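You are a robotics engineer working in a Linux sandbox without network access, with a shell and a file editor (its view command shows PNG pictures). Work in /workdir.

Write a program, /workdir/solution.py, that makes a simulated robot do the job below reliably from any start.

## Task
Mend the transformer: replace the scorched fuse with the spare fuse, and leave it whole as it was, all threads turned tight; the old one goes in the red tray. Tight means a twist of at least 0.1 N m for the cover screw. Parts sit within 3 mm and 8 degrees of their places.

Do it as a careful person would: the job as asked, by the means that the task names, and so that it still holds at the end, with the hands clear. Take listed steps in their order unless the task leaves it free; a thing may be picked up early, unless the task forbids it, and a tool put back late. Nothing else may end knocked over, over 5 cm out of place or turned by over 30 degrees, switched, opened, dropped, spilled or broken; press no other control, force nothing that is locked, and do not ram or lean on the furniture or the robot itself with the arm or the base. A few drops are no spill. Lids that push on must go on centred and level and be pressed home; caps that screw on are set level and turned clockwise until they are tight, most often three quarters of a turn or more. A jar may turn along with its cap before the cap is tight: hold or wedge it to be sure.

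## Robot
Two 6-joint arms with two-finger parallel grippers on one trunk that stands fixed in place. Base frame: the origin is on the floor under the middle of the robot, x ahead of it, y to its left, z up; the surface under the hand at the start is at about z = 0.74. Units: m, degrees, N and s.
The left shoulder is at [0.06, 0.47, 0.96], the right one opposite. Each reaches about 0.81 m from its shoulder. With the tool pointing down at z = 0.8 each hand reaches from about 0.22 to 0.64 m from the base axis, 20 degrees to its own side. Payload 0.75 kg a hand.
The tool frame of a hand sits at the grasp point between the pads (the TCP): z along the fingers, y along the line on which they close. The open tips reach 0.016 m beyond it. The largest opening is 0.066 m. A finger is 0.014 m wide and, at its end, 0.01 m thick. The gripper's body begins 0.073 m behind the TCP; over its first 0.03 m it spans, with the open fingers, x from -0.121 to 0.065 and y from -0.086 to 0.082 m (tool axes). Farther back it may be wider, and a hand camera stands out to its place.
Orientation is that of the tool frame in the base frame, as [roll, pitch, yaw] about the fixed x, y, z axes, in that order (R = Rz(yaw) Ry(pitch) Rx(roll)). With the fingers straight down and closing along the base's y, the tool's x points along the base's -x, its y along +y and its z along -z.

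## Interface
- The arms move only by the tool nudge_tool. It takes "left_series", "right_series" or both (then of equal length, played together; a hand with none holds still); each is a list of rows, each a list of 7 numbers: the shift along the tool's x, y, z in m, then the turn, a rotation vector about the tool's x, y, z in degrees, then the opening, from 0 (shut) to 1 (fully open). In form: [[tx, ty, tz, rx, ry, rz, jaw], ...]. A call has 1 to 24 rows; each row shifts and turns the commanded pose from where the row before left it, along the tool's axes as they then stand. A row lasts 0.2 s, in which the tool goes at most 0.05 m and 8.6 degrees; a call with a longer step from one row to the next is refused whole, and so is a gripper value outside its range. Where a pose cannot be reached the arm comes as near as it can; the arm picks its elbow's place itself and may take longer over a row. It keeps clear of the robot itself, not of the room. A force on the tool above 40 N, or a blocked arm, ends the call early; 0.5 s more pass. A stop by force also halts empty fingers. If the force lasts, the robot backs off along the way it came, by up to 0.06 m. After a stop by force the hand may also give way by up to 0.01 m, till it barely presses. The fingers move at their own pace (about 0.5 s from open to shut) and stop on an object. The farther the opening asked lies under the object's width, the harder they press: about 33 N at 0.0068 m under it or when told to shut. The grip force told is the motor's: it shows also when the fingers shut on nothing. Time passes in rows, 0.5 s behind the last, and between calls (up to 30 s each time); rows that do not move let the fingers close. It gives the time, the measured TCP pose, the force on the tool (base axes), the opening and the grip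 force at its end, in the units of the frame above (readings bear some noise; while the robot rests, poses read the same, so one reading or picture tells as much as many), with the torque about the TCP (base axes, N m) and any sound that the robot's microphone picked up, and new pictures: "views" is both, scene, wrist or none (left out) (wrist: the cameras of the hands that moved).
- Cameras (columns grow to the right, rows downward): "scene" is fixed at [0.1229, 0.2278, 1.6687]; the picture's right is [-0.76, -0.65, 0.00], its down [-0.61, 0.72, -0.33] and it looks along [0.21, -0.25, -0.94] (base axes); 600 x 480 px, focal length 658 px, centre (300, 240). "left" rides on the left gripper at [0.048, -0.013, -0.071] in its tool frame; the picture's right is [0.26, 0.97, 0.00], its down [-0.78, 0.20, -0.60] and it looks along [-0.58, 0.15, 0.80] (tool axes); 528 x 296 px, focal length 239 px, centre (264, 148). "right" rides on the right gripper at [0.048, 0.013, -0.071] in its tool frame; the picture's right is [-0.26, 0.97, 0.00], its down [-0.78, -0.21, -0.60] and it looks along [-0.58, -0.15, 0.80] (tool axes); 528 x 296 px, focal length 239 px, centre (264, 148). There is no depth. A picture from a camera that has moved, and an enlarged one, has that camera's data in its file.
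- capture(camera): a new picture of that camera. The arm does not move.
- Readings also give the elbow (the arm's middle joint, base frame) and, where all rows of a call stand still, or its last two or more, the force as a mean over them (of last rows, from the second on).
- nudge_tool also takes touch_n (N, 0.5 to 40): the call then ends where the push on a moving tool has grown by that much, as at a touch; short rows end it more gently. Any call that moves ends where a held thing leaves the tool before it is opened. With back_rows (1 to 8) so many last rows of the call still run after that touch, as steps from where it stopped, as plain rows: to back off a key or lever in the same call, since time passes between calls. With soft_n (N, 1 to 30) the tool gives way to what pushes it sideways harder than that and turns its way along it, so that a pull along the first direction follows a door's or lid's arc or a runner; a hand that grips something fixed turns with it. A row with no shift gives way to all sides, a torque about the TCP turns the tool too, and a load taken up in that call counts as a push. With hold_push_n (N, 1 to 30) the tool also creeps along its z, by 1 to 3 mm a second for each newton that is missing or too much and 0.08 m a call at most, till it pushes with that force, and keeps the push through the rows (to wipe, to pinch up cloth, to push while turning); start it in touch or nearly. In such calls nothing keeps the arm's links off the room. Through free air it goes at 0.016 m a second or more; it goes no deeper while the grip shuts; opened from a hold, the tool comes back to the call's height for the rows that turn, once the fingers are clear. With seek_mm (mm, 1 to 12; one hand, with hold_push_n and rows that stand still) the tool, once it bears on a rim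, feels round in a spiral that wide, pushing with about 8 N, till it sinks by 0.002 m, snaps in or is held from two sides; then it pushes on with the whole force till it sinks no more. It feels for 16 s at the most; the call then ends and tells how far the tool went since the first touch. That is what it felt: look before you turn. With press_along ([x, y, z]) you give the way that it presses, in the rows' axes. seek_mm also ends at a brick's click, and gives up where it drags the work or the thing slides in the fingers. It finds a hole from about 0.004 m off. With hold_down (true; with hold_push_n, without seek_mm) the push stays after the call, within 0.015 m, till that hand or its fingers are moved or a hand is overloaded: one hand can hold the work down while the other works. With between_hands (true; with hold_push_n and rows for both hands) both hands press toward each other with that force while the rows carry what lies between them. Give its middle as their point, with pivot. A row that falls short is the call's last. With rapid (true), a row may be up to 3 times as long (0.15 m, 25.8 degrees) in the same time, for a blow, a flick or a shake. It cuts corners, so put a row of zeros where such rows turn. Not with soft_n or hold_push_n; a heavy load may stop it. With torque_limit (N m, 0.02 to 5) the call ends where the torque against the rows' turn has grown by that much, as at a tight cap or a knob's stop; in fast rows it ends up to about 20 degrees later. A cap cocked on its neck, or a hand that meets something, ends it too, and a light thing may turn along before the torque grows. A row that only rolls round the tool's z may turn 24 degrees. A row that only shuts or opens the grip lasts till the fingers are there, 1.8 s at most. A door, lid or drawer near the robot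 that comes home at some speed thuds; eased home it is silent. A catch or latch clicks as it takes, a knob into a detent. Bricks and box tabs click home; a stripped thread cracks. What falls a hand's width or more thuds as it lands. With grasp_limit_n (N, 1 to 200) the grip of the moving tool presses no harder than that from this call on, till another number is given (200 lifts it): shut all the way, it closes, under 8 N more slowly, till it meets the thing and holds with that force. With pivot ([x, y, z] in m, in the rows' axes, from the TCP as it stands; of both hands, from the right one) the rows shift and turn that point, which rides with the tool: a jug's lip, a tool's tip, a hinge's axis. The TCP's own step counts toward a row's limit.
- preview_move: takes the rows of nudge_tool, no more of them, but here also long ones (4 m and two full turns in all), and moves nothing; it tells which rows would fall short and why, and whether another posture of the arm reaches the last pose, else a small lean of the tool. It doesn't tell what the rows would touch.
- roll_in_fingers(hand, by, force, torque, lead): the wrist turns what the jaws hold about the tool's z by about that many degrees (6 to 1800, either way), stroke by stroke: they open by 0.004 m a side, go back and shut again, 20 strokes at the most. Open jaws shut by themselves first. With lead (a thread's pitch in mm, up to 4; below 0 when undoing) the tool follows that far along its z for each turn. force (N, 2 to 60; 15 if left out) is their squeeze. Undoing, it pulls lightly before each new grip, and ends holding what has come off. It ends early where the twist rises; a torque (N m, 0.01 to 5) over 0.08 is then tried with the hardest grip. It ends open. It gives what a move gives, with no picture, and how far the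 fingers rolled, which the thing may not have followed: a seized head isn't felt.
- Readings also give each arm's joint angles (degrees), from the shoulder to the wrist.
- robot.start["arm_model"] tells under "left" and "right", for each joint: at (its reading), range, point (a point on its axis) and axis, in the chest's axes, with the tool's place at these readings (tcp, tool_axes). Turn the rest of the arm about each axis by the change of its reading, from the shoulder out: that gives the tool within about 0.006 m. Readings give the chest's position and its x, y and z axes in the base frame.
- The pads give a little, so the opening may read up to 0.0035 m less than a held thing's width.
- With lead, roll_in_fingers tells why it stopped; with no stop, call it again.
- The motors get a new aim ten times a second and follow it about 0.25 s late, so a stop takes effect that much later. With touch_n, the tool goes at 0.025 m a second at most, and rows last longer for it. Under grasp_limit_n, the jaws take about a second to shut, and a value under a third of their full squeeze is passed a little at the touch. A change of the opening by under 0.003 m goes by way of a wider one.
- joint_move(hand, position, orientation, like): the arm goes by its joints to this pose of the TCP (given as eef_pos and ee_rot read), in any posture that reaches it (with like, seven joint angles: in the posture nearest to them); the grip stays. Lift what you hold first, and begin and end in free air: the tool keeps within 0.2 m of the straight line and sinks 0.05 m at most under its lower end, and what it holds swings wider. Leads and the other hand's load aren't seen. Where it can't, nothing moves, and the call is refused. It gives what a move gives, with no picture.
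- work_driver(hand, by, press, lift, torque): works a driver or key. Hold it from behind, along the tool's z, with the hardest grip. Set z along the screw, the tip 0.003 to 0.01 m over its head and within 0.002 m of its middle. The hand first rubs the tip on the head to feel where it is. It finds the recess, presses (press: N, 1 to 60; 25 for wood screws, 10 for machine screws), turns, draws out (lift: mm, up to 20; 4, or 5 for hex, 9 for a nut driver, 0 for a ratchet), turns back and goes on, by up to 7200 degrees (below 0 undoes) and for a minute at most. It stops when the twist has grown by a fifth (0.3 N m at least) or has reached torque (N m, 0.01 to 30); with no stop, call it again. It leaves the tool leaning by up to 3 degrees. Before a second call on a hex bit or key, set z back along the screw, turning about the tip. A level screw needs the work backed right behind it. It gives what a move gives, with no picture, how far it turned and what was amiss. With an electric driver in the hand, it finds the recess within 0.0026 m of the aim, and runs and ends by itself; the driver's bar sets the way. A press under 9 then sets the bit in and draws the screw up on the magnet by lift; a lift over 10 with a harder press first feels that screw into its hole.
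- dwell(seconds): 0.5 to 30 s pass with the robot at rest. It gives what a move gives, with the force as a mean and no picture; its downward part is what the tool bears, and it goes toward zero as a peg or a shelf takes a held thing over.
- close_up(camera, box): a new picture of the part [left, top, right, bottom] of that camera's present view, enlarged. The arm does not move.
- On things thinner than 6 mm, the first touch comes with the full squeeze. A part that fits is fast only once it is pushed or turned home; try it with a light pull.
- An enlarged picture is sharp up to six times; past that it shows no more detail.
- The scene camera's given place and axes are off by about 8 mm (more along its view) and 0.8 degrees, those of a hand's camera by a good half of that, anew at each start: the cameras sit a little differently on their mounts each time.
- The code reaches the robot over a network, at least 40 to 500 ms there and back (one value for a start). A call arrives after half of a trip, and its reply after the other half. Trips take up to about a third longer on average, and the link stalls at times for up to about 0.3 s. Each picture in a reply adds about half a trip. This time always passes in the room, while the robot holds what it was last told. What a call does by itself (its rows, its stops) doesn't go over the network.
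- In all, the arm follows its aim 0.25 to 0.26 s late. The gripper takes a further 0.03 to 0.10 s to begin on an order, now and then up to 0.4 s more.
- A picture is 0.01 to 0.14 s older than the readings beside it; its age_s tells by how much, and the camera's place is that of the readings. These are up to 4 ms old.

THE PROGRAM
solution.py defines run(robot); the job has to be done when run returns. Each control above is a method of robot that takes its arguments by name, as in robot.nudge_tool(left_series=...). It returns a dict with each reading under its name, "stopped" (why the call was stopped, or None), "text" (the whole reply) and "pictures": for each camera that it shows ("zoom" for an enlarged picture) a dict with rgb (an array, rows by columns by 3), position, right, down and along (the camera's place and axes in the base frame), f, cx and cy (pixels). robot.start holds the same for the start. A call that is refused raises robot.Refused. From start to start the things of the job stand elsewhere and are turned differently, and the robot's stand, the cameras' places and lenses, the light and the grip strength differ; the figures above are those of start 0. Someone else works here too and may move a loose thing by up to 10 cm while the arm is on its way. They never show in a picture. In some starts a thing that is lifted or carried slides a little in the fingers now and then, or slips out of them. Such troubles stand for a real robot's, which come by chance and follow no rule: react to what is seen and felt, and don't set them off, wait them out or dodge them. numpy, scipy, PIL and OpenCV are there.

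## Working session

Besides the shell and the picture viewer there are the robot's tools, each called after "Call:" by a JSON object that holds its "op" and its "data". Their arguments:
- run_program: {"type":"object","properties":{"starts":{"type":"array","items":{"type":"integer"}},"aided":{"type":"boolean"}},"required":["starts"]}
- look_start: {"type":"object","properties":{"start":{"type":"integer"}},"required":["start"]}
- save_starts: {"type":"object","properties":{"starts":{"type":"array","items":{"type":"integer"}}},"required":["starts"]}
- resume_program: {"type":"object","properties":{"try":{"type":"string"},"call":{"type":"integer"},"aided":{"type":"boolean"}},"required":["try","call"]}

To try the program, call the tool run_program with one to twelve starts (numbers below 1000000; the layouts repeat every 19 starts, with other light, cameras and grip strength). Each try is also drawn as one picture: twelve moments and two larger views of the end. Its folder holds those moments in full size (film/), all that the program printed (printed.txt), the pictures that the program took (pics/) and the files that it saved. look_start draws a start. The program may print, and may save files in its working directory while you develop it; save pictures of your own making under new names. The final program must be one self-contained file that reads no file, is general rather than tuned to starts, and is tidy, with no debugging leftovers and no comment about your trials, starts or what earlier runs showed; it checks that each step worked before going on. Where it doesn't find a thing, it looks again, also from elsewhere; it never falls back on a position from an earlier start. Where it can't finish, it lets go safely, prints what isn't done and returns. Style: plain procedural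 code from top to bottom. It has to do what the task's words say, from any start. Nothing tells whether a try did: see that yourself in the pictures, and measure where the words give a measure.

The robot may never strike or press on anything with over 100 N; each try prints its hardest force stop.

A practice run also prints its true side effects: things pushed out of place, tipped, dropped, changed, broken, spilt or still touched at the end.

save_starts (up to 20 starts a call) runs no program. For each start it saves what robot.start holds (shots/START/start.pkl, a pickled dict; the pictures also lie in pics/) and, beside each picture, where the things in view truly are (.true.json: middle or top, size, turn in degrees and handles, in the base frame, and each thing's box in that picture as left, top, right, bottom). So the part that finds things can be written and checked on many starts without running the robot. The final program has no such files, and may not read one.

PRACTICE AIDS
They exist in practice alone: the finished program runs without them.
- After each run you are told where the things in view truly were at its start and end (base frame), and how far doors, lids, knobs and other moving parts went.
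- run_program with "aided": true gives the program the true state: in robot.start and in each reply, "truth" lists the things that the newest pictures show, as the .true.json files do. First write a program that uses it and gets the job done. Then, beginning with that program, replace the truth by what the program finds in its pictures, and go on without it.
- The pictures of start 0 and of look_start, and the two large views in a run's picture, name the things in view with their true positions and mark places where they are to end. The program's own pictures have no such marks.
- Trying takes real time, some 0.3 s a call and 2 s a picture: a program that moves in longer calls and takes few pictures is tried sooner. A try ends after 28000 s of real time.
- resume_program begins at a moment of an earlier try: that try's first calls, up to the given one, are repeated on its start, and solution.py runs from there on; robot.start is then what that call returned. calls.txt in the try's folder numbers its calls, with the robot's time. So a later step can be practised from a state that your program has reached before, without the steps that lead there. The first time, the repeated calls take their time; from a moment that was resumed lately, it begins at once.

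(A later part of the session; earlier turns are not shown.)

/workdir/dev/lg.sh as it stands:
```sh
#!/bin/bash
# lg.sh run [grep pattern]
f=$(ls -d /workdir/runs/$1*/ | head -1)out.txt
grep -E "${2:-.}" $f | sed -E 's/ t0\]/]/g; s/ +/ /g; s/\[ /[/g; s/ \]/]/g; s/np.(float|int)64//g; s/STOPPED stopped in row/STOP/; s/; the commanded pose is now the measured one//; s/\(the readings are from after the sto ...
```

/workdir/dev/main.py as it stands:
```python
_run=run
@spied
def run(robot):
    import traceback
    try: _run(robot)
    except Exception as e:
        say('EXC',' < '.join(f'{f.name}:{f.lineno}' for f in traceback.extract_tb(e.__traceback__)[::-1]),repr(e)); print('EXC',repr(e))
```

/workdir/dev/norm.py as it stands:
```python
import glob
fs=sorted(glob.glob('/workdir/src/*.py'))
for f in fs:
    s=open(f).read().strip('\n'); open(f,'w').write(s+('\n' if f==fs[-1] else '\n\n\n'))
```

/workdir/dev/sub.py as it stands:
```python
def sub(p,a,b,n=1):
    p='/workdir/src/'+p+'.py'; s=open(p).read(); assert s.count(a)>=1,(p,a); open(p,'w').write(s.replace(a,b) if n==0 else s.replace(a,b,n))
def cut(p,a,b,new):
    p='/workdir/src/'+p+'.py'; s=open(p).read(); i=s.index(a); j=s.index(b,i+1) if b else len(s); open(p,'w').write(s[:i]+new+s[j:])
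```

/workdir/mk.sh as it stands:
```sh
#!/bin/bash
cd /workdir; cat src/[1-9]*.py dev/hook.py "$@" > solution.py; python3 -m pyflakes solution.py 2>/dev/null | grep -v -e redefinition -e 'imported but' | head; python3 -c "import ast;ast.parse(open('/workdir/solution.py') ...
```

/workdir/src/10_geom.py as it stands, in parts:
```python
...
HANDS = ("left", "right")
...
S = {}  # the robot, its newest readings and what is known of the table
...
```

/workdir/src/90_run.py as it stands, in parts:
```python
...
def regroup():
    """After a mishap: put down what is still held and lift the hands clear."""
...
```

View /workdir/tmp/v.png

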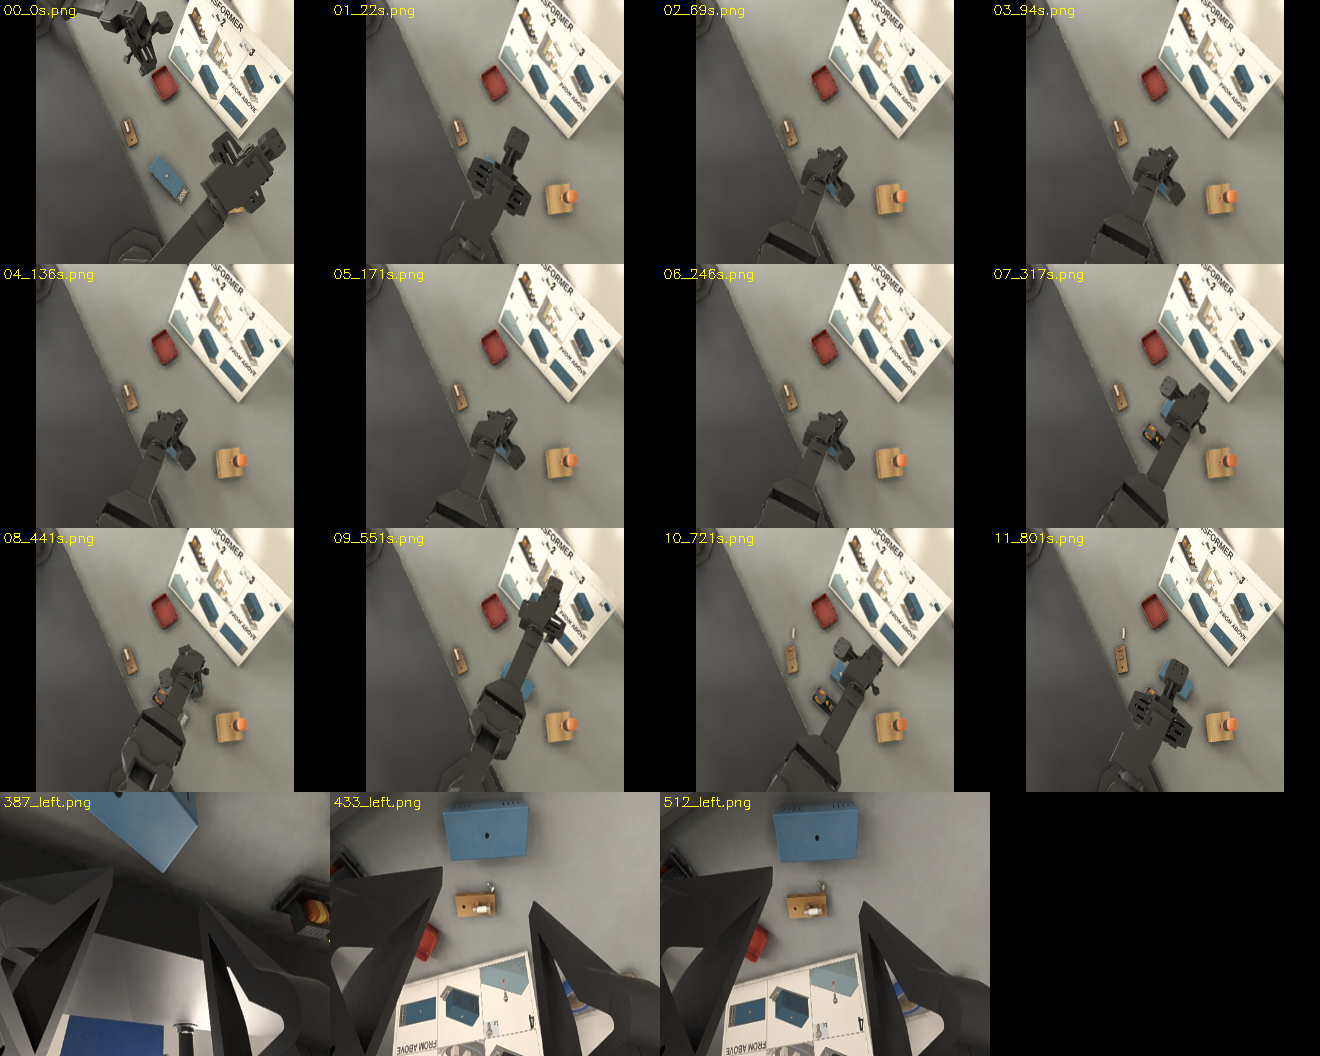

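```bash
cd /workdir && dev/lg.sh 075_start203 'travel|SHORT|relay|insert|STOP|TROUBLE|LOST' 260 | awk '$1>285 && $1<385' | cut -c1-170; python3 - <<'E'
import json,glob
for f in sorted(glob.glob('/workdir/runs/075_start203/pics/*true*')):
    print(f); break
E
sed -n 260,300p src/60_plan.py; cat src/80_fuse.py
```

```text
286 t540 travel right [.22 -.44 .91] z .905 room .025
288 t544 travel right [.34 -.14 .91] z .908 room .025
290 t548 travel right [.5 -.21 .91] z .899 room .025
292 t550 travel right [.32 -.44 .91] z .906 room .025
294 t556 travel right [.49 -.36 .91] z .908 room .025
296 t560 travel right [.35 -.45 .9] z .92 room .021
298 t563 travel right [.28 -.14 .91] z .897 room .025
300 t568 travel right [.45 -.13 .91] z .908 room .025
302 t571 travel right [.22 -.14 .91] z .897 room .025
304 t574 travel right [.22 -.08 .81] z .812 room .025
306 t580 relay screw 0 210 -.009
306 t580 travel right [.22 -.08 .79] z .82 room .024
312 t591 SHORT right row 1 (row 1: the arm would meet the robot's body; short by .007 m and 1.0 degrees) [63.9, 38.7, .0, 92.0, 6.5, 62.2, 28.9] [.2262, -.0862, .7672]
313 t592 SHORT right row 1 (row 1: the arm would meet the robot's body; short by .009 m and 1.0 degrees) [63.9, 38.7, .0, 92.0, 6.5, 62.2, 29.0] [.2262, -.0862, .7672]
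317 t598 travel right [.38 -.26 .85] z .84 room .024
318 t599 STOP 1 (right hand): the held thing left the tool
320 t602 TROUBLE _scr the right arm was stopped on its way: stopped in row 1 (right hand): the held thing left the tool [cover [.39, -.282, .767] y-69] [screw [.373, -.26
322 t605 travel right [.4 -.31 .89] z .889 room .025
324 t609 travel right [.4 -.32 .84] z .86 room .023
327 t612 travel right [.37 -.28 .96] z .86 room .023
330 t617 travel right [.38 -.26 .88] z .881 room .025
333 t622 travel right [.38 -.26 .85] z .847 room .025
348 t647 insert 105 .04 -3.912
348 t647 travel right [.39 -.27 .85] z .86 room .023
365 t679 travel right [.4 -.31 .89] z .85 room .025
367 t684 travel right [.4 -.31 .84] z .86 room .023
370 t687 travel right [.4 -.31 .89] z .86 room .023
372 t690 travel right [.39 -.27 .85] z .854 room .025
        route = route[:-1]
    go_by(hand, route, within_reach(hand, goal, 0.594), opening)


def waiting_pose(hand):
    point = np.array([0.25, 0.36 if hand == "left" else -0.36])
    return level(point, 1.05, bearing(hand, point) + 180) @ DOWN


def fold_arm(hand):
    """An arm that is about straight does not follow its tool's steps: take it to its waiting place by its joints."""
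    T = waiting_pose(hand)
    angles = Rotation.from_matrix(T[:3, :3]).as_euler("xyz", degrees=True)
    S["now"] = S["robot"].joint_move(hand=hand, position=T[:3, 3].tolist(), orientation=angles.tolist(),
                                     like=[30, -20, 0, 110, 0, 90, 0])
    say("folded", hand, reading(hand, "joint angles"), off(T, tool(hand)), S["now"]["stopped"])  #D


def stand_by(hand):
    if hand in S["at work"]:
        travel(hand, waiting_pose(hand), make_way=False)
        if norm(gap(tool(hand), waiting_pose(hand))[:3]) > 0.05:
            fold_arm(hand)
        S["at work"].remove(hand)


def clear_hands():
    for hand in HANDS:
        stand_by(hand)


# ---------------------------------------------------------------- the fuses

HOLDER = placed(BASE, inv(SEAT))  # the base, seen from the fuse's place in it
PITCHES = (0, 10, 20, 30)


def seat_grip(hand):
    """The tool's pose at the clips, in the base's frame."""
    return max((SEAT @ turn(z=flip) @ fuse_grip() for flip in (0, 180)),
               key=lambda G: ease(hand, S["place"]["base"] @ G, ["base", "scorched", "spare"]))


def find_base(hand):
    """Fix the pose of the open base; it shows which end of the transformer is which."""
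    grip = best_grip(hand, "base", COVER_GRIP)
    travel(hand, within_reach(hand, S["place"]["base"] @ shift(z=0.06) @ grip @ shift(x=0.04)), OPEN)
    view = hand_view(hand)
    X, share = max((locate(view, BASE, S["place"]["base"] @ turn(z=flip), 0.02, tilt=2) for flip in (0, 180)),
                   key=lambda f: f[1])
    if share < 0.45:
        survey(["base"])
        approach(hand, "base", seat_grip(hand))
    else:
        remember("base", X)
    travel(hand, S["place"]["base"] @ shift(z=0.05) @ seat_grip(hand), OPEN)
    pinpoint(hand, "base", BASE, 0.008, square_up=True)
    pinpoint(hand, "base", BASE, 0.003)
    say("base", S["place"]["base"][:3, 3], heading(S["place"]["base"]), tr("base"))  #D


def close_on_fuse(hand, name, model, grip, opening):
    """Come down on the fuse, checking by eye where it lies between the fingers, and shut them."""
    travel(hand, shift(z=0.035) @ S["place"][name] @ grip, opening)
    X = pinpoint(hand, name, model, 0.02)
    settle(hand, shift(z=0.013) @ X @ grip, 1.5 * MM)
    X = pinpoint(hand, name, model, 0.004)
    move(hand, shift(z=2 * MM) @ X @ grip, step=0.012)
    for _ in range(4):
        X = pinpoint(hand, name, model, 0.002, close_view(hand, X[:3, 3], 0.06))
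        miss = (inv(X @ grip) @ tool(hand))[:3, 3]
        say("at fuse", miss * 1e3, st(hand))  #D
        if abs(miss[0]) < 1.5 * MM and abs(miss[1]) < 2.5 * MM and miss[2] > -1.5 * MM:
            break
        if "robot's body" in S["now"]["text"]:
            S["trunk"] += [6 * MM, 0]
            raise Failed(f"the trunk keeps the hand from the {name} fuse")
        sink(hand, X @ grip, tries=1)
    play(hand, [(STILL, 0.22), (STILL, SHUT)])
    say("shut", st(hand))  #D
    if not 7 * MM < width(hand) < 11.5 * MM:
        raise Failed(f"the fingers missed the {name} fuse")
    S["ground"][hand] = X[2, 3] - {"table": 5.3, "rest": 24, "clips": 32}[S["where"][name]] * MM
    take_load(hand, name, X @ turn(z=0 if grip[0, 0] > 0 else 180))
    say("gripped", name, tr(name))  #D


def fuse_in_hand(hand, margin=0.0):
    """The fuse's pose in the tool's frame; a new one is taken if it matches the view better by the margin."""
    check_grip(hand)
    name, held = S["load"][hand]
    guess = tool(hand) @ held
    view = close_view(hand, guess[:3, 3], 0.06)
    kept = fit([view], PLAIN_FUSE, guess, [0.2 * MM] * 3 + [0.1, 0.5, 0.5], (2,))[1]
    spread = [3 * MM, 0.4 * MM, 3 * MM, 0.1, 5, 1]
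    fits = [fit([view], PLAIN_FUSE, guess @ shift(x * MM, 0, z * MM), spread, (5, 3, 2, 2))
            for x in range(-12, 13, 4) for z in (0, -3)]
    X, share = max(fits, key=lambda f: f[1] - 10 * norm(f[0][:3, 3] - guess[:3, 3]))
    say("fuse in hand", name, kept, share, off(guess, X), (inv(tool(hand)) @ X)[:3, 3] * 1e3); note(model=PLAIN_FUSE, X=X)  #D
    if share >= max(0.75, kept + margin):
        S["load"][hand] = (name, inv(tool(hand)) @ X)
    return S["load"][hand][1]


def pull_fuse(hand, name):
    """Draw a fuse out of the clips, a little at a time, since the light base comes up with it at first."""
    find_base(hand)
    S["place"][name] = S["place"]["base"] @ SEAT
    close_on_fuse(hand, name, THINGS[name]["model"] + HOLDER, inv(SEAT) @ seat_grip(hand) @ shift(z=-MM), AJAR)
    start = tool(hand)
    for _ in range(6):
        rise_by(hand, 0.007)
        say("pull", st(hand))  #D
        if heard("pop"):
            break
    else:
        X, share = locate(hand_view(hand), BASE, S["place"]["base"], 0.012)
        if share < 0.47 or X[2, 3] > S["place"]["base"][2, 3] + 8 * MM:
            move(hand, start, step=0.005, touch_n=20)
            set_jaws(hand, AJAR)
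            raise Failed(f"the base comes up with the {name} fuse")
    rise_by(hand, 0.035)
    check_grip(hand)


def find_rest(hand, grip):
    approach(hand, "rest", grip)
    travel(hand, past_trunk(shift(z=0.05) @ S["place"]["rest"] @ grip, S["place"]["rest"][:3, 3]))
    pinpoint(hand, "rest", REST, 0.012, square_up=True)


def draw_out_rest():
    """If the spare lies too near the trunk for a hand, slide its rest a little away under the shut fingertips."""
    hand = min(HANDS, key=lambda h: stretch(h, S["place"]["rest"] @ DOWN))

    def lacking():
        return shortfall(hand, "rest", [(S["place"]["rest"] @ fuse_grip(), AJAR)], ["rest", "spare"])

    for _ in range(3):
        if lacking() < 5 * MM:
            return
        touches = [shift(38 * MM, 0, TIPS - 12 * MM) @ turn(z=yaw) @ DOWN for yaw in range(0, 360, 30)]
        touch = max(touches, key=lambda G: ease(hand, S["place"]["rest"] @ G, ["rest", "spare"]))
        find_rest(hand, touch)
        distance = lacking()
        settle(hand, shift(z=0.022) @ S["place"]["rest"] @ touch, 2 * MM, opening=0.05)
        move(hand, shift(z=0.004) @ S["place"]["rest"] @ touch, step=0.01)
        play(hand, [(STILL, 0.05)] * 6, hold_push_n=4)
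        remember("rest", drag(hand, "rest", distance, 4) @ S["place"]["rest"])
        rise_by(hand, 0.05)
        find_rest(hand, touch)
        say("rest", tr("spare", "rest"))  #D


def pick_fuse(hand, name, pitch):
    """Lift a fuse off its rest or off the table."""
    if S["where"][name] == "rest":
        model = REST
        find_rest(hand, best_grip(hand, "rest", fuse_grip(pitch), ["spare"]))
    else:
        model = PLAIN_FUSE if name == "spare" else SCORCHED
        approach(hand, name, best_grip(hand, name, fuse_grip(pitch)))
    close_on_fuse(hand, name, model, best_grip(hand, name, fuse_grip(pitch), ["rest"]), AJAR)
    rise_by(hand, 0.04)
    fuse_in_hand(hand)


def take_fuse(hand, name, pitch=0):
    """Pick up a fuse from where it is thought to be. After two misses there, it is looked for elsewhere."""
    try:
        if S["where"][name] == "clips":
            pull_fuse(hand, name)
        else:
            pick_fuse(hand, name, pitch)
    except Failed:
        S["misses"] += hand not in S["load"]
        if S["misses"] == 2:
            regroup()
            home, S["misses"] = S["home"][name], 0
            loose = S["where"][name] == home and recognise(name, overview(*OVERVIEWS[0]))
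            S["where"][name] = "table" if loose else home
            remember("rest", S["place"]["rest"])
        raise
    S["misses"] = 0


def lay_fuse(hand, X):
    """Lay the held fuse on the table at the pose X."""
    name, held = S["load"][hand]
    X = max((X @ turn(z=flip) for flip in (0, 180)), key=lambda Y: ease(hand, Y @ inv(held), [name]))
    X[2, 3] = S["ground"][hand] + 5.3 * MM
    travel(hand, shift(z=0.04) @ X @ inv(held), ignore=[name])
    check_grip(hand)
    settle(hand, shift(z=0.018) @ X @ inv(held), 2 * MM)
    move(hand, shift(z=0.004) @ X @ inv(held), step=0.01)
    play(hand, [(STILL, SHUT)] * 5, hold_push_n=2, press_along=list(tool(hand)[2, :3] * -1))
    say("laid", off(X, tool(hand) @ held), st(hand))  #D
    play(hand, [(STILL, 0.2), (STILL, NARROW), (STILL, AJAR)])
    S["place"][name], S["where"][name], S["home"][name] = X, "table", "table"
    del S["load"][hand]
    rise_by(hand, 0.05)
    hand_view(hand); say("lies", tr(name))  #D


def drop_in_tray(hand):
    """Let the old fuse go low inside the tray; False if this hand cannot get there."""
    held = S["load"][hand][1]
    if release_pose(hand, held)[0] < 0:
        return False
    look_at_tray(hand)
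    score, T = release_pose(hand, held)
    say("release", score, lean(T))  #D
    if score < 0:
        return False
    travel(hand, within_reach(hand, shift(z=0.035) @ T, 0.592), ignore=["scorched"])
    move(hand, T, step=0.012)
    say("over tray", off(T, tool(hand)), st(hand))  #D
    check_grip(hand)
    set_jaws(hand, NARROW, 3)
    S["place"]["scorched"], S["where"]["scorched"] = level(T[:2, 3], TABLE + 5.3 * MM, 0), "table"
    del S["load"][hand]
    rise_by(hand, 0.05, SHUT)
    return True


def bin_old_fuse(hand):
    """Take the old fuse to the tray, by way of the table and the other hand if it must be."""
    if S["where"]["scorched"] != "tray" and not fallen_in_tray():
        if S["where"]["scorched"] == "table":
            hand, pitch = fetcher("scorched")
            take_fuse(hand, "scorched", pitch)
        else:
            take_fuse(hand, "scorched")
        if not drop_in_tray(hand):
            other = HANDS[hand == "left"]
            _, spot, pitch = max(((*relay_place(hand, other, p, "scorched"), p) for p in (0, 10, 20)),
                                 key=lambda option: option[0] - 4e-4 * option[2])
            lay_fuse(hand, spot)
            hand = other
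            take_fuse(hand, "scorched", pitch)
            if not drop_in_tray(hand):
                raise Failed("the tray is out of reach")
        if not tray_filled(look_at_tray(hand)) and not tray_filled_from_above():
            raise Failed("the scorched fuse is not in the tray")
    S["where"]["scorched"] = "tray"
    S["place"].pop("scorched", None)


def tray_filled_from_above():
    """Look into the tray from other sides, since its near wall hides a strip of its floor."""
    return any(recognise("tray", [view]) and tray_filled(view) for view in overview(*OVERVIEWS[0]))


def fallen_in_tray():
    """Whether the old fuse, last known to be let go or lost near the tray, is in it."""
    if S["where"]["scorched"] != "table":
        return False
    return norm(S["place"]["scorched"][:2, 3] - S["place"]["tray"][:2, 3]) < 0.09 and tray_filled_from_above()


def ease_at_fuse(hand, name, pitch):
    grip = best_grip(hand, name, fuse_grip(pitch), ["rest"])
    return ease(hand, S["place"][name] @ grip, [name, "rest"])


def fetcher(name):
    """The hand and the pitch with which a fuse is easiest to pick up."""
    return max(((hand, pitch) for hand in HANDS for pitch in PITCHES),
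               key=lambda way: ease_at_fuse(way[0], name, way[1]) - 6e-4 * way[1])


def bring_spare(hand):
    """If the hand cannot take the spare upright where it lies, move it to where it can."""
    if S["where"]["spare"] == "rest":
        draw_out_rest()
    if ease_at_fuse(hand, "spare", 0) > 0.005:
        return
    options = []
    for carrier in HANDS:
        for pitch in PITCHES:
            if ease_at_fuse(carrier, "spare", pitch) > 0:
                score, spot = relay_place(hand, carrier, pitch, "spare")
                options.append((min(score, ease_at_fuse(carrier, "spare", pitch)) - 6e-4 * pitch, carrier, pitch, spot))
    score, carrier, pitch, spot = max(options, key=lambda option: option[0], default=(-1, None, None, None))
    say("relay", score, carrier, pitch, spot if spot is None else spot[:2, 3])  #D
    if score < -0.03:
        raise Failed("the spare fuse is out of reach")
    take_fuse(carrier, "spare", pitch)
    lay_fuse(carrier, spot)


def press_in(hand):
    """Set one end of the fuse in its clip, slide it up to the stop, level it and press; True if it snaps."""
    grip = seat_grip(hand) @ shift(z=11.5 * MM) @ DOWN
    travel(hand, S["place"]["base"] @ grip @ shift(z=0.045) @ inv(S["load"][hand][1]), ignore=["spare"])
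    held = fuse_in_hand(hand, 0.15)
    if abs(held[0, 3]) > 3.8 * MM:
        raise Failed("the spare fuse is not held by its middle")
    side = 1 if held[0, 3] > 0 else -1

    def aim(along, height):
        return S["place"]["base"] @ grip @ shift(along * side * MM, 0, height * MM) @ turn(y=-8 * side) @ inv(held)

    def along():
        say("fuse at", off(S["place"]["base"] @ grip, tool(hand) @ held), side, st(hand))  #D
        return (inv(S["place"]["base"] @ grip) @ tool(hand) @ held)[0, 3] * side

    pinpoint(hand, "base", BASE, 0.012)
    settle(hand, aim(3, 30), 2 * MM)
    pinpoint(hand, "base", BASE, 0.004)
    move(hand, aim(3, 16), step=0.008)
    pinpoint(hand, "base", BASE, 0.002)
    sink(hand, aim(3, 11))
    along()  #D
    creep(hand, aim(3, 4), step=1.5 * MM)
    snapped = heard("snap")
    for _ in range(4):
        if along() > -1.2 * MM and not snapped:
            creep(hand, aim(-2.2, 3), step=1.5 * MM)
            snapped = heard("snap")
    levelling = [(held @ turn(y=2 * min(k, 4) * side) @ inv(held), SHUT) for k in range(1, 10)]
    for path, force in ((levelling, 8), ([(STILL, SHUT)] * 8, 20), ([(STILL, SHUT)] * 8, 1)):
        play(hand, path, hold_push_n=force)
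        snapped = snapped or heard("snap")
        along(); hand_view(hand); say("press", force, tr("spare", "base"))  #D
    return snapped


def insert_spare(hand):
    if S["where"]["spare"] != "clips":
        bring_spare(hand)
        find_base(hand)
    zero, S["snapped"] = S["zero"][hand].copy(), False
    take_fuse(hand, "spare")
    S["zero"][hand] = zero
    for _ in range(3):
        if press_in(hand):
            break
        rise_by(hand, 0.02)
    else:
        raise Failed("the spare fuse did not snap in")
    set_jaws(hand, NARROW)
    S["where"]["spare"] = S["home"]["spare"] = "clips"
    del S["load"][hand]
    rise_by(hand, 0.04)
    S["snapped"] = not heard("pop")


def spare_seated(hand):
    """Whether the spare has snapped into the clips and is seen to lie there."""
    if not S["snapped"]:
        return False
    find_base(hand)
    seat = S["place"]["spare"] = S["place"]["base"] @ SEAT
    view = close_view(hand, seat[:3, 3], 0.06)
    X, share = fit([view], PLAIN_FUSE + placed(HOLDER, STILL, outlined=False), seat, [1 * MM] * 3 + [0.1, 5, 5])
    say("seated", share, off(seat, X), tr("spare", "base")); note(model=FUSE, X=X)  #D
    return share > 0.3 and norm(X[:3, 3] - seat[:3, 3]) < 4 * MM


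def fit_spare(hand):
    if not spare_seated(hand):
        insert_spare(hand)
        if not spare_seated(hand):
            raise Failed("the spare fuse does not lie in its clips")
    del S["place"]["spare"]
```

```bash
cd /workdir && python3 - <<'E'
import sys; sys.path.insert(0,'dev')
from sub import *
sub('90_run','''                regroup()
            step(S.get("hand"))''','''                regroup()
            if count == 3:  # the wrists' errors may have been misjudged: measure them afresh
                S["zero"] = {hand: np.zeros(6) for hand in HANDS}
            step(S.get("hand"))''')
E
python3 dev/norm.py; ./mk.sh dev/main.py
```

```text
(no output)
```

Call:
{"op": "run_program", "data": {"starts": [210,211,212,213,214,215,216,217,218,219,220,221], "aided": true}}

```text
start 210: the program ran to its end; ended at 627 s after 304 calls; force stops 0; side effects: trafo fuse old was dropped, not set down; picture: runs/076_start210/film.png
truly, at the start (base frame, m): transformer base middle [0.313, -0.034, 0.768], turned -12.0 degrees; blue transformer cover middle [0.299, -0.031, 0.772], turned -12.0 degrees; spare fuse middle [0.318, 0.114, 0.764], turned -97.0 degrees; cover screw middle [0.299, -0.031, 0.796], turned -12.0 degrees; red tray top [0.44, 0.13, 0.744], turned -90.0 degrees; wooden fuse rest middle [0.317, 0.096, 0.751], turned -97.0 degrees; orange screwdriver middle [0.471, -0.287, 0.85], turned -90.0 degrees; red tray middle [0.44, 0.13, 0.752], turned -90.0 degrees; wooden tool stand middle [0.471, -0.282, 0.773], turned -84.0 degrees
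truly, at the end (base frame, m): transformer base middle [0.313, -0.038, 0.768], turned -13.0 degrees; blue transformer cover middle [0.307, -0.137, 0.767], turned -11.0 degrees; spare fuse middle [0.318, 0.114, 0.764], turned -97.0 degrees; cover screw middle [0.305, -0.141, 0.798], turned 106.0 degrees; scorched fuse middle [0.244, -0.361, 0.759], turned -26.0 degrees; red tray top [0.44, 0.13, 0.744], turned -90.0 degrees; wooden tool stand middle [0.471, -0.282, 0.773], turned -84.0 degrees; orange screwdriver middle [0.471, -0.287, 0.85], turned -90.0 degrees; wooden fuse rest middle [0.317, 0.096, 0.751], turned -97.0 degrees; red tray middle [0.44, 0.13, 0.752], turned -90.0 degrees
truly, parts that move: brown mailer right inner wall turns from 90 (shut) to 0 (open) degrees: 0 at the start, 0 to 0 on the way, 0 at the end; brown mailer right wall top turns from 90 (shut) to 0 (open) degrees: 0 at the start, 0 to 0 on the way, 0 at the end
open_transformer: the cover slipped out of the fingers
bin_old_fuse: cannot get a good look at the tray
bin_old_fuse: cannot find the scorched
bin_old_fuse: cannot find the scorched
bin_old_fuse: cannot find the scorched
bin_old_fuse: cannot find the scorched
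bin_old_fuse: cannot find the scorched
Not done: put the scorched fuse in the tray; fit the spare fuse; put the cover back; tighten the cover screw; leave the transformer facing as it did

start 211: the program ran to its end; ended at 819 s after 500 calls; force stops 1, the hardest at 40 N; side effects: none; picture: runs/076_start211/film.png
truly, at the start (base frame, m): transformer base middle [0.3, -0.183, 0.768], turned -86.0 degrees; blue transformer cover middle [0.299, -0.169, 0.772], turned -86.0 degrees; spare fuse middle [0.225, 0.092, 0.764], turned -90.0 degrees; cover screw middle [0.299, -0.169, 0.796], turned -86.0 degrees; red tray top [0.357, -0.023, 0.744], turned -18.0 degrees; red tray middle [0.357, -0.023, 0.752], turned -18.0 degrees; orange screwdriver middle [0.432, -0.26, 0.85], turned -77.0 degrees; wooden fuse rest middle [0.225, 0.074, 0.751], turned -90.0 degrees; wooden tool stand middle [0.431, -0.255, 0.773], turned -71.0 degrees; transformer leaflet middle [0.662, -0.046, 0.873], turned -88.0 degrees
truly, at the end (base frame, m): transformer base middle [0.32, -0.165, 0.768], turned -84.0 degrees; blue transformer cover middle [0.319, -0.151, 0.772], turned -84.0 degrees; spare fuse middle [0.322, -0.187, 0.772], turned -84.0 degrees; cover screw middle [0.318, -0.151, 0.796], turned 109.0 degrees; scorched fuse middle [0.362, -0.021, 0.749], turned -128.0 degrees; red tray top [0.357, -0.023, 0.744], turned -18.0 degrees; orange screwdriver middle [0.432, -0.26, 0.85], turned -77.0 degrees; wooden tool stand middle [0.431, -0.255, 0.773], turned -71.0 degrees; wooden fuse rest middle [0.256, 0.073, 0.751], turned -89.0 degrees
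truly, parts that move: brown mailer right inner wall turns from 90 (shut) to 0 (open) degrees: 0 at the start, 0 to 0 on the way, 0 at the end

start 212: the program ran to its end; ended at 795 s after 424 calls; force stops 0; side effects: none; picture: runs/076_start212/film.png
truly, at the start (base frame, m): transformer base middle [0.349, -0.131, 0.768], turned -126.0 degrees; blue transformer cover middle [0.357, -0.12, 0.772], turned -126.0 degrees; spare fuse middle [0.291, 0.144, 0.764], turned -82.0 degrees; cover screw middle [0.357, -0.12, 0.796], turned -126.0 degrees; red tray top [0.392, 0.099, 0.744], turned -173.0 degrees; orange screwdriver middle [0.461, -0.312, 0.85], turned -128.0 degrees; wooden fuse rest middle [0.294, 0.127, 0.751], turned -82.0 degrees; red tray middle [0.392, 0.099, 0.752], turned -173.0 degrees; wooden tool stand middle [0.465, -0.307, 0.773], turned -122.0 degrees; transformer leaflet middle [0.66, -0.127, 0.873], turned -97.0 degrees
truly, at the end (base frame, m): transformer base middle [0.341, -0.14, 0.768], turned -126.0 degrees; blue transformer cover middle [0.35, -0.129, 0.772], turned -127.0 degrees; spare fuse middle [0.327, -0.159, 0.772], turned -126.0 degrees; cover screw middle [0.349, -0.129, 0.796], turned -47.0 degrees; scorched fuse middle [0.403, 0.101, 0.749], turned -121.0 degrees; red tray top [0.392, 0.099, 0.744], turned -173.0 degrees; orange screwdriver middle [0.461, -0.312, 0.85], turned -128.0 degrees; wooden tool stand middle [0.465, -0.307, 0.773], turned -122.0 degrees; wooden fuse rest middle [0.294, 0.126, 0.751], turned -82.0 degrees; red tray middle [0.392, 0.099, 0.752], turned -173.0 degrees
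truly, parts that move: brown mailer right inner wall turns from 90 (shut) to 0 (open) degrees: 0 at the start, 0 to 0 on the way, 0 at the end

start 213: the program ran to its end; ended at 734 s after 439 calls; force stops 0; side effects: none; picture: runs/076_start213/film.png
truly, at the start (base frame, m): transformer base middle [0.333, -0.075, 0.768], turned -119.0 degrees; blue transformer cover middle [0.34, -0.063, 0.772], turned -119.0 degrees; spare fuse middle [0.277, 0.166, 0.764], turned -92.0 degrees; cover screw middle [0.34, -0.063, 0.796], turned -119.0 degrees; red tray top [0.44, 0.13, 0.744], turned -90.0 degrees; orange screwdriver middle [0.452, -0.318, 0.85], turned -123.0 degrees; wooden fuse rest middle [0.277, 0.148, 0.751], turned -92.0 degrees; wooden tool stand middle [0.455, -0.314, 0.773], turned -117.0 degrees; red tray middle [0.44, 0.13, 0.752], turned -90.0 degrees
truly, at the end (base frame, m): transformer base middle [0.326, -0.081, 0.768], turned -121.0 degrees; blue transformer cover middle [0.333, -0.069, 0.772], turned -121.0 degrees; cover screw middle [0.333, -0.069, 0.796], turned -56.0 degrees; scorched fuse middle [0.453, 0.12, 0.749], turned -127.0 degrees; red tray top [0.44, 0.13, 0.744], turned -90.0 degrees; orange screwdriver middle [0.452, -0.318, 0.85], turned -123.0 degrees; wooden tool stand middle [0.455, -0.314, 0.773], turned -117.0 degrees; wooden fuse rest middle [0.277, 0.148, 0.751], turned -91.0 degrees; red tray middle [0.44, 0.13, 0.752], turned -90.0 degrees

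start 214: the program ran to its end; ended at 1369 s after 605 calls; force stops 0; side effects: none; picture: runs/076_start214/film.png
truly, at the start (base frame, m): transformer base middle [0.529, -0.142, 0.768], turned -79.0 degrees; blue transformer cover middle [0.526, -0.128, 0.772], turned -79.0 degrees; spare fuse middle [0.369, 0.029, 0.764], turned -69.0 degrees; cover screw middle [0.526, -0.128, 0.796], turned -79.0 degrees; red tray top [0.54, 0.08, 0.744], turned -90.0 degrees; orange screwdriver middle [0.43, -0.324, 0.85], turned -134.0 degrees; wooden tool stand middle [0.433, -0.32, 0.773], turned -128.0 degrees; wooden fuse rest middle [0.376, 0.012, 0.751], turned -69.0 degrees; red tray middle [0.54, 0.08, 0.752], turned -90.0 degrees
truly, at the end (base frame, m): transformer base middle [0.525, -0.146, 0.768], turned -79.0 degrees; blue transformer cover middle [0.417, -0.168, 0.767], turned -77.0 degrees; spare fuse middle [0.369, 0.029, 0.764], turned -69.0 degrees; cover screw middle [0.417, -0.167, 0.791], turned 26.0 degrees; scorched fuse middle [0.345, -0.094, 0.745], turned 144.0 degrees; red tray top [0.54, 0.08, 0.744], turned -90.0 degrees; orange screwdriver middle [0.43, -0.324, 0.85], turned -134.0 degrees; wooden tool stand middle [0.433, -0.32, 0.773], turned -128.0 degrees
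truly, parts that move: brown mailer right inner wall turns from 90 (shut) to 0 (open) degrees: 0 at the start, 0 to 0 on the way, 0 at the end; brown mailer right wall top turns from 90 (shut) to 0 (open) degrees: 0 at the start, 0 to 0 on the way, 0 at the end; brown mailer right outer wall turns from 90 (shut) to 0 (open) degrees: -0 at the start, -0 to -0 on the way, -0 at the end; brown mailer right front ear turns from 90 (shut) to 0 (open) degrees: -0 at the start, -0 to -0 on the way, -0 at the end
bin_old_fuse: cannot get a good look at the scorched
bin_old_fuse: cannot get a good look at the scorched
bin_old_fuse: cannot get a good look at the scorched
bin_old_fuse: cannot get a good look at the scorched
bin_old_fuse: cannot get a good look at the scorched
bin_old_fuse: cannot get a good look at the scorched
Not done: put the scorched fuse in the tray; fit the spare fuse; put the cover back; tighten the cover screw; leave the transformer facing as it did

start 215: the program ran to its end; ended at 797 s after 543 calls; force stops 0; side effects: none; picture: runs/076_start215/film.png
truly, at the start (base frame, m): transformer base middle [0.356, -0.281, 0.768], turned -75.0 degrees; blue transformer cover middle [0.353, -0.268, 0.772], turned -75.0 degrees; spare fuse middle [0.402, 0.047, 0.764], turned -105.0 degrees; cover screw middle [0.353, -0.268, 0.796], turned -75.0 degrees; red tray top [0.451, -0.096, 0.744], turned -19.0 degrees; wooden fuse rest middle [0.398, 0.03, 0.751], turned -105.0 degrees; red tray middle [0.451, -0.096, 0.752], turned -19.0 degrees; orange screwdriver middle [0.506, -0.328, 0.85], turned -71.0 degrees; wooden tool stand middle [0.504, -0.323, 0.773], turned -65.0 degrees
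truly, at the end (base frame, m): transformer base middle [0.361, -0.288, 0.768], turned -76.0 degrees; blue transformer cover middle [0.358, -0.275, 0.772], turned -76.0 degrees; spare fuse middle [0.367, -0.31, 0.772], turned -76.0 degrees; cover screw middle [0.358, -0.275, 0.796], turned 40.0 degrees; scorched fuse middle [0.451, -0.095, 0.749], turned -137.0 degrees; red tray top [0.451, -0.096, 0.744], turned -19.0 degrees; orange screwdriver middle [0.506, -0.328, 0.85], turned -71.0 degrees; wooden tool stand middle [0.504, -0.323, 0.773], turned -65.0 degrees; brown mailer right inner wall middle [0.395, 0.581, 0.741], turned to 0.0 degrees (shut 90.0, open 0.0); brown mailer right wall top middle [0.395, 0.62, 0.741], turned to 0.0 degrees (shut 90.0, open 0.0); cream cord switch middle [0.52, 0.5, 0.748], turned -20.0 degrees; brown mailer right front ear middle [0.298, 0.672, 0.741], turned to -0.0 degrees (shut 90.0, open 0.0); red tray middle [0.451, -0.096, 0.752], turned -19.0 degrees
truly, parts that move: brown mailer right inner wall turns from 90 (shut) to 0 (open) degrees: 0 at the start, 0 to 0 on the way, 0 at the end; brown mailer right wall top turns from 90 (shut) to 0 (open) degrees: 0 at the start, 0 to 0 on the way, 0 at the end; brown mailer right front ear turns from 90 (shut) to 0 (open) degrees: -0 at the start, -0 to -0 on the way, -0 at the end

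start 216: the program ran to its end; ended at 747 s after 461 calls; force stops 0; side effects: none; picture: runs/076_start216/film.png
truly, at the start (base frame, m): transformer base middle [0.514, -0.155, 0.768], turned -154.0 degrees; blue transformer cover middle [0.526, -0.149, 0.772], turned -154.0 degrees; spare fuse middle [0.437, 0.012, 0.764], turned -83.0 degrees; cover screw middle [0.526, -0.149, 0.796], turned -154.0 degrees; red tray top [0.54, 0.03, 0.744], turned -90.0 degrees; orange screwdriver middle [0.41, -0.33, 0.85], turned -101.0 degrees; wooden fuse rest middle [0.44, -0.005, 0.751], turned -83.0 degrees; red tray middle [0.54, 0.03, 0.752], turned -90.0 degrees; wooden tool stand middle [0.411, -0.325, 0.773], turned -95.0 degrees
truly, at the end (base frame, m): transformer base middle [0.503, -0.158, 0.768], turned -156.0 degrees; blue transformer cover middle [0.516, -0.152, 0.772], turned -156.0 degrees; spare fuse middle [0.482, -0.168, 0.772], turned -156.0 degrees; cover screw middle [0.516, -0.152, 0.796], turned -56.0 degrees; scorched fuse middle [0.544, 0.04, 0.749], turned -134.0 degrees; red tray top [0.54, 0.03, 0.744], turned -90.0 degrees; orange screwdriver middle [0.41, -0.33, 0.85], turned -101.0 degrees; wooden tool stand middle [0.411, -0.325, 0.773], turned -95.0 degrees

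start 217: the program ran to its end; ended at 686 s after 415 calls; force stops 0; side effects: none; picture: runs/076_start217/film.png
truly, at the start (base frame, m): transformer base middle [0.295, -0.054, 0.768], turned -95.0 degrees; blue transformer cover middle [0.296, -0.04, 0.772], turned -95.0 degrees; spare fuse middle [0.425, 0.104, 0.764], turned -76.0 degrees; cover screw middle [0.296, -0.04, 0.796], turned -95.0 degrees; red tray top [0.412, -0.072, 0.744], turned 70.0 degrees; orange screwdriver middle [0.376, -0.316, 0.85], turned -84.0 degrees; wooden tool stand middle [0.375, -0.311, 0.773], turned -78.0 degrees; red tray middle [0.412, -0.072, 0.752], turned 70.0 degrees; wooden fuse rest middle [0.43, 0.087, 0.751], turned -76.0 degrees; transformer leaflet middle [0.74, -0.047, 0.873], turned -85.0 degrees
truly, at the end (base frame, m): transformer base middle [0.294, -0.057, 0.768], turned -99.0 degrees; blue transformer cover middle [0.296, -0.044, 0.772], turned -99.0 degrees; spare fuse middle [0.29, -0.079, 0.772], turned -99.0 degrees; cover screw middle [0.296, -0.043, 0.796], turned -25.0 degrees; scorched fuse middle [0.415, -0.07, 0.749], turned -130.0 degrees; red tray top [0.412, -0.072, 0.744], turned 70.0 degrees; orange screwdriver middle [0.376, -0.316, 0.85], turned -84.0 degrees; wooden tool stand middle [0.375, -0.311, 0.773], turned -78.0 degrees; wooden fuse rest middle [0.43, 0.087, 0.751], turned -76.0 degrees; red tray middle [0.412, -0.072, 0.752], turned 70.0 degrees

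start 218: the program ran to its end; ended at 716 s after 443 calls; force stops 0; side effects: none; picture: runs/076_start218/film.png
truly, at the start (base frame, m): transformer base middle [0.314, -0.186, 0.768], turned -79.0 degrees; blue transformer cover middle [0.312, -0.173, 0.772], turned -79.0 degrees; spare fuse middle [0.265, 0.098, 0.764], turned -105.0 degrees; cover screw middle [0.312, -0.173, 0.796], turned -79.0 degrees; red tray top [0.404, 0.005, 0.744], turned -35.0 degrees; orange screwdriver middle [0.291, -0.383, 0.85], turned -68.0 degrees; red tray middle [0.404, 0.005, 0.752], turned -35.0 degrees; wooden fuse rest middle [0.261, 0.08, 0.751], turned -105.0 degrees; wooden tool stand middle [0.289, -0.378, 0.773], turned -62.0 degrees; transformer leaflet middle [0.659, -0.129, 0.873], turned -82.0 degrees
truly, at the end (base frame, m): transformer base middle [0.313, -0.19, 0.768], turned -80.0 degrees; blue transformer cover middle [0.311, -0.176, 0.772], turned -81.0 degrees; spare fuse middle [0.317, -0.212, 0.772], turned -80.0 degrees; cover screw middle [0.311, -0.176, 0.796], turned -2.0 degrees; scorched fuse middle [0.406, 0.009, 0.749], turned -124.0 degrees; red tray top [0.404, 0.005, 0.744], turned -35.0 degrees; orange screwdriver middle [0.291, -0.383, 0.85], turned -68.0 degrees; wooden tool stand middle [0.289, -0.378, 0.773], turned -62.0 degrees; wooden fuse rest middle [0.261, 0.08, 0.751], turned -106.0 degrees

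start 219: the program ran to its end; ended at 651 s after 436 calls; force stops 0; side effects: none; picture: runs/076_start219/film.png
truly, at the start (base frame, m): transformer base middle [0.283, -0.21, 0.768], turned -112.0 degrees; blue transformer cover middle [0.288, -0.197, 0.772], turned -112.0 degrees; spare fuse middle [0.244, -0.001, 0.764], turned -100.0 degrees; cover screw middle [0.288, -0.197, 0.796], turned -112.0 degrees; red tray top [0.347, -0.044, 0.744], turned -88.0 degrees; orange screwdriver middle [0.295, -0.407, 0.85], turned -113.0 degrees; red tray middle [0.347, -0.044, 0.752], turned -88.0 degrees; wooden fuse rest middle [0.242, -0.019, 0.751], turned -100.0 degrees; transformer leaflet middle [0.599, -0.067, 0.873], turned -98.0 degrees; wooden tool stand middle [0.297, -0.402, 0.773], turned -107.0 degrees
truly, at the end (base frame, m): transformer base middle [0.287, -0.208, 0.768], turned -114.0 degrees; blue transformer cover middle [0.293, -0.195, 0.772], turned -114.0 degrees; spare fuse middle [0.278, -0.229, 0.772], turned -114.0 degrees; cover screw middle [0.293, -0.195, 0.796], turned -26.0 degrees; scorched fuse middle [0.352, -0.042, 0.749], turned -126.0 degrees; red tray top [0.347, -0.044, 0.744], turned -88.0 degrees; orange screwdriver middle [0.295, -0.407, 0.85], turned -113.0 degrees; wooden tool stand middle [0.297, -0.402, 0.773], turned -107.0 degrees; cream cord switch middle [0.42, 0.55, 0.748], turned -20.0 degrees; brown mailer right inner wall middle [0.295, 0.631, 0.741], turned to 0.0 degrees (shut 90.0, open 0.0); brown mailer right wall top middle [0.295, 0.67, 0.741], turned to 0.0 degrees (shut 90.0, open 0.0)
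truly, parts that move: brown mailer right inner wall turns from 90 (shut) to 0 (open) degrees: 0 at the start, 0 to 0 on the way, 0 at the end; brown mailer right wall top turns from 90 (shut) to 0 (open) degrees: 0 at the start, 0 to 0 on the way, 0 at the end

start 220: the program ran to its end; ended at 670 s after 408 calls; force stops 0; side effects: none; picture: runs/076_start220/film.png
truly, at the start (base frame, m): transformer base middle [0.451, -0.101, 0.768], turned -116.0 degrees; blue transformer cover middle [0.457, -0.089, 0.772], turned -116.0 degrees; spare fuse middle [0.34, 0.084, 0.764], turned -98.0 degrees; cover screw middle [0.457, -0.089, 0.796], turned -116.0 degrees; red tray top [0.321, -0.056, 0.744], turned 91.0 degrees; orange screwdriver middle [0.464, -0.275, 0.85], turned -129.0 degrees; wooden tool stand middle [0.467, -0.271, 0.773], turned -123.0 degrees; wooden fuse rest middle [0.339, 0.066, 0.751], turned -98.0 degrees; red tray middle [0.321, -0.056, 0.752], turned 91.0 degrees; transformer leaflet middle [0.695, -0.025, 0.873], turned -73.0 degrees
truly, at the end (base frame, m): transformer base middle [0.451, -0.096, 0.768], turned -121.0 degrees; blue transformer cover middle [0.458, -0.085, 0.772], turned -121.0 degrees; spare fuse middle [0.439, -0.116, 0.772], turned -121.0 degrees; cover screw middle [0.458, -0.084, 0.796], turned -37.0 degrees; scorched fuse middle [0.326, -0.054, 0.749], turned -121.0 degrees; red tray top [0.321, -0.056, 0.744], turned 91.0 degrees; orange screwdriver middle [0.464, -0.275, 0.85], turned -129.0 degrees; wooden tool stand middle [0.467, -0.271, 0.773], turned -123.0 degrees; red tray middle [0.321, -0.056, 0.752], turned 91.0 degrees; wooden fuse rest middle [0.34, 0.066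, 0.751], turned -98.0 degrees

start 221: the program ran to its end; ended at 1036 s after 584 calls; force stops 1, the hardest at 40 N; side effects: none; picture: runs/076_start221/film.png
truly, at the start (base frame, m): transformer base middle [0.242, -0.225, 0.768], turned -82.0 degrees; blue transformer cover middle [0.24, -0.211, 0.772], turned -82.0 degrees; spare fuse middle [0.319, 0.141, 0.764], turned -111.0 degrees; cover screw middle [0.24, -0.211, 0.796], turned -82.0 degrees; red tray top [0.351, -0.036, 0.744], turned -117.0 degrees; orange screwdriver middle [0.404, -0.3, 0.85], turned -73.0 degrees; red tray middle [0.351, -0.036, 0.752], turned -117.0 degrees; wooden fuse rest middle [0.313, 0.124, 0.751], turned -111.0 degrees; wooden tool stand middle [0.402, -0.295, 0.773], turned -67.0 degrees; transformer leaflet middle [0.609, -0.085, 0.873], turned -93.0 degrees
truly, at the end (base frame, m): transformer base middle [0.246, -0.205, 0.768], turned -87.0 degrees; blue transformer cover middle [0.246, -0.192, 0.772], turned -87.0 degrees; spare fuse middle [0.247, -0.228, 0.772], turned 93.0 degrees; cover screw middle [0.245, -0.191, 0.796], turned 92.0 degrees; scorched fuse middle [0.351, -0.03, 0.749], turned -127.0 degrees; red tray top [0.351, -0.036, 0.744], turned -117.0 degrees; orange screwdriver middle [0.404, -0.3, 0.85], turned -73.0 degrees; wooden tool stand middle [0.402, -0.295, 0.773], turned -67.0 degrees; wooden fuse rest middle [0.311, 0.125, 0.751], turned -110.0 degrees
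```

```bash
cd /workdir && dev/lg.sh 076_start210 'MARK|TROUBLE|recognise|travel|STOP|SHORT|release|upright' 200 | awk '/MARK bin_old/{f=1} f' | head -36; echo; dev/lg.sh 076_start214 'MARK|TROUBLE|recognise|travel|STOP|SHORT|release|lies|laid' 200 | awk '/MARK bin_old/{f=1} f' | head -48
```

```text
171 t317 MARK bin_old_fuse
171 t317 travel right [.26 -.02 .86] z .86 room .023
173 t320 travel right [.34 -.05 .83] z .86 room .023
176 t325 travel right [.34 -.04 .82] z .86 room .023
188 t345 travel right [.41 .05 .9] z .846 room .025
190 t349 recognise tray [(0.42)] [.45 .12 .76]
190 t349 travel right [.25 -.36 1.05] z .91 room .025
192 t354 travel left [.3 .32 1.08] z 1.06 room .025
194 t357 travel left [.3 .12 1.08] z 1.077 room .025
196 t360 travel left [.25 .36 1.05] z 1.05 room .025
197 t363 recognise tray [(0.95), (0.89)] [.44 .13 .76]
197 t363 travel right [.4 .04 .9] z .896 room .025
199 t368 recognise tray [(0.44)] [.45 .13 .76]
199 t368 travel right [.25 -.36 1.05] z .889 room .025
201 t373 travel left [.3 .32 1.08] z 1.058 room .025
203 t376 travel left [.3 .12 1.08] z 1.078 room .025
205 t378 travel left [.25 .36 1.05] z 1.05 room .025
206 t382 recognise tray [(0.89), (0.88)] [.47 .13 .76]
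206 t382 travel right [.4 .04 .9] z .896 room .025
208 t386 recognise tray [(0.44)] [.45 .13 .76]
208 t386 travel right [.25 -.36 1.05] z .891 room .025
210 t391 travel left [.3 .32 1.08] z 1.057 room .025
212 t395 travel left [.3 .12 1.08] z 1.078 room .025
214 t398 travel left [.25 .36 1.05] z 1.05 room .025
215 t401 recognise tray [(0.92), (0.88)] [.44 .13 .76]
215 t401 travel right [.41 .05 .9] z .904 room .025
217 t406 recognise tray [(0.41)] [.45 .13 .76]
217 t406 travel right [.25 -.36 1.05] z .9 room .025
219 t410 travel left [.3 .32 1.08] z 1.06 room .025
221 t414 travel left [.3 .12 1.08] z 1.076 room .025
223 t417 travel left [.25 .36 1.05] z 1.05 room .025
224 t420 recognise tray [(0.94), (0.88)] [.44 .13 .76]
224 t420 TROUBLE bin_old_fuse cannot get a good look at the tray [cover [.307, -.137, .767] y-11] [base [.313, -.038, .768] y-13] [screw [.305, -.141, .798] y106 t63] [spare [.318, .114, .764] y-97 t9
224 t420 travel right [.3 -.03 .88] z .883 room .025
226 t425 recognise scorched [(0.21), (0.17), (0.08), (0.07), (0.0), (0.0)] [.36 .07 .75]
226 t425 travel right [.25 -.36 1.05] z .877 room .025

155 t267 MARK bin_old_fuse
155 t267 travel right [.52 -.15 .85] z .86 room .023
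157 t270 travel right [.52 -.15 .83] z .86 room .023
160 t273 travel right [.52 -.15 .82] z .86 room .023
172 t289 travel right [.33 -.08 .79] z .86 room .023
176 t304 laid [-.8 -.2 -.1 .1 .2 -.4] F=[-.8, -1.3, 8.5] Tz=-.06 w=8.7 
179 t308 lies [scorched [.345, -.094, .745] y144 t66]
179 t308 travel right [.25 -.36 1.05] z .8 room .025
180 t311 travel left [.3 -.06 .84] z .841 room .025
182 t315 recognise scorched [(0.27), (0.21), (0.1), (0.02), (0.01), (0.0)] [.34 -.09 .74]
182 t315 travel left [.25 .36 1.05] z .833 room .025
184 t321 travel left [.3 .32 1.08] z 1.06 room .025
186 t324 travel left [.3 .12 1.08] z 1.08 room .025
188 t326 travel left [.25 .36 1.05] z 1.05 room .025
189 t329 travel right [.3 -.32 1.08] z 1.054 room .025
191 t332 travel right [.3 -.12 1.08] z 1.08 room .025
193 t335 travel right [.25 -.36 1.05] z 1.05 room .025
194 t337 recognise scorched [(0.46), (0.42), (0.4), (0.38), (0.38), (0.35)] [.33 -.07 .75]
195 t337 travel left [.36 .42 1.02] z 1.02 room .025
197 t351 travel left [.36 .2 1.02] z 1.018 room .025
199 t353 travel left [.25 .36 1.05] z 1.018 room .025
200 t356 travel right [.36 -.42 1.02] z 1.02 room .025
202 t359 travel right [.36 -.2 1.02] z 1.02 room .025
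204 t361 travel right [.25 -.36 1.05] z 1.022 room .025
205 t364 recognise scorched [(0.72), (0.56), (0.43), (0.36), (0.35), (0.34)] [.35 -.11 .74]
205 t364 travel left [.3 -.07 .87] z .873 room .025
207 t379 recognise scorched [(0.28), (0.23), (0.21), (0.15), (0.14), (0.03)] [.42 -.26 .75]
207 t379 travel left [.25 .36 1.05] z .866 room .025
209 t385 travel left [.3 .32 1.08] z 1.059 room .025
211 t387 travel left [.3 .12 1.08] z 1.08 room .025
213 t390 travel left [.25 .36 1.05] z 1.05 room .025
214 t393 travel right [.3 -.32 1.08] z 1.052 room .025
216 t395 travel right [.3 -.12 1.08] z 1.08 room .025
218 t398 travel right [.25 -.36 1.05] z 1.05 room .025
219 t400 recognise scorched [(0.71), (0.51), (0.51), (0.45), (0.38), (0.35)] [.35 -.11 .74]
219 t400 travel left [.33 -.09 .83] z .834 room .025
221 t419 recognise scorched [(0.22), (0.2), (0.16), (0.12), (0.0)] [.34 -.08 .75]
221 t419 travel left [.25 .36 1.05] z .825 room .024
223 t425 travel left [.3 .32 1.08] z 1.062 room .025
225 t428 travel left [.3 .12 1.08] z 1.08 room .025
227 t430 travel left [.25 .36 1.05] z 1.05 room .025
228 t433 travel right [.3 -.32 1.08] z 1.053 room .025
230 t436 travel right [.3 -.12 1.08] z 1.08 room .025
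232 t438 travel right [.25 -.36 1.05] z 1.05 room .025
233 t441 recognise scorched [(0.73), (0.55), (0.39), (0.33), (0.31), (0.31)] [.35 -.11 .74]
233 t441 travel left [.28 -.06 .85] z .846 room .025
235 t460 recognise scorched [(0.44), (0.35), (0.22), (0.21), (0.12), (0.07)] [.35 -.09 .74]
235 t460 travel left [.25 .36 1.05] z .839 room .025
```

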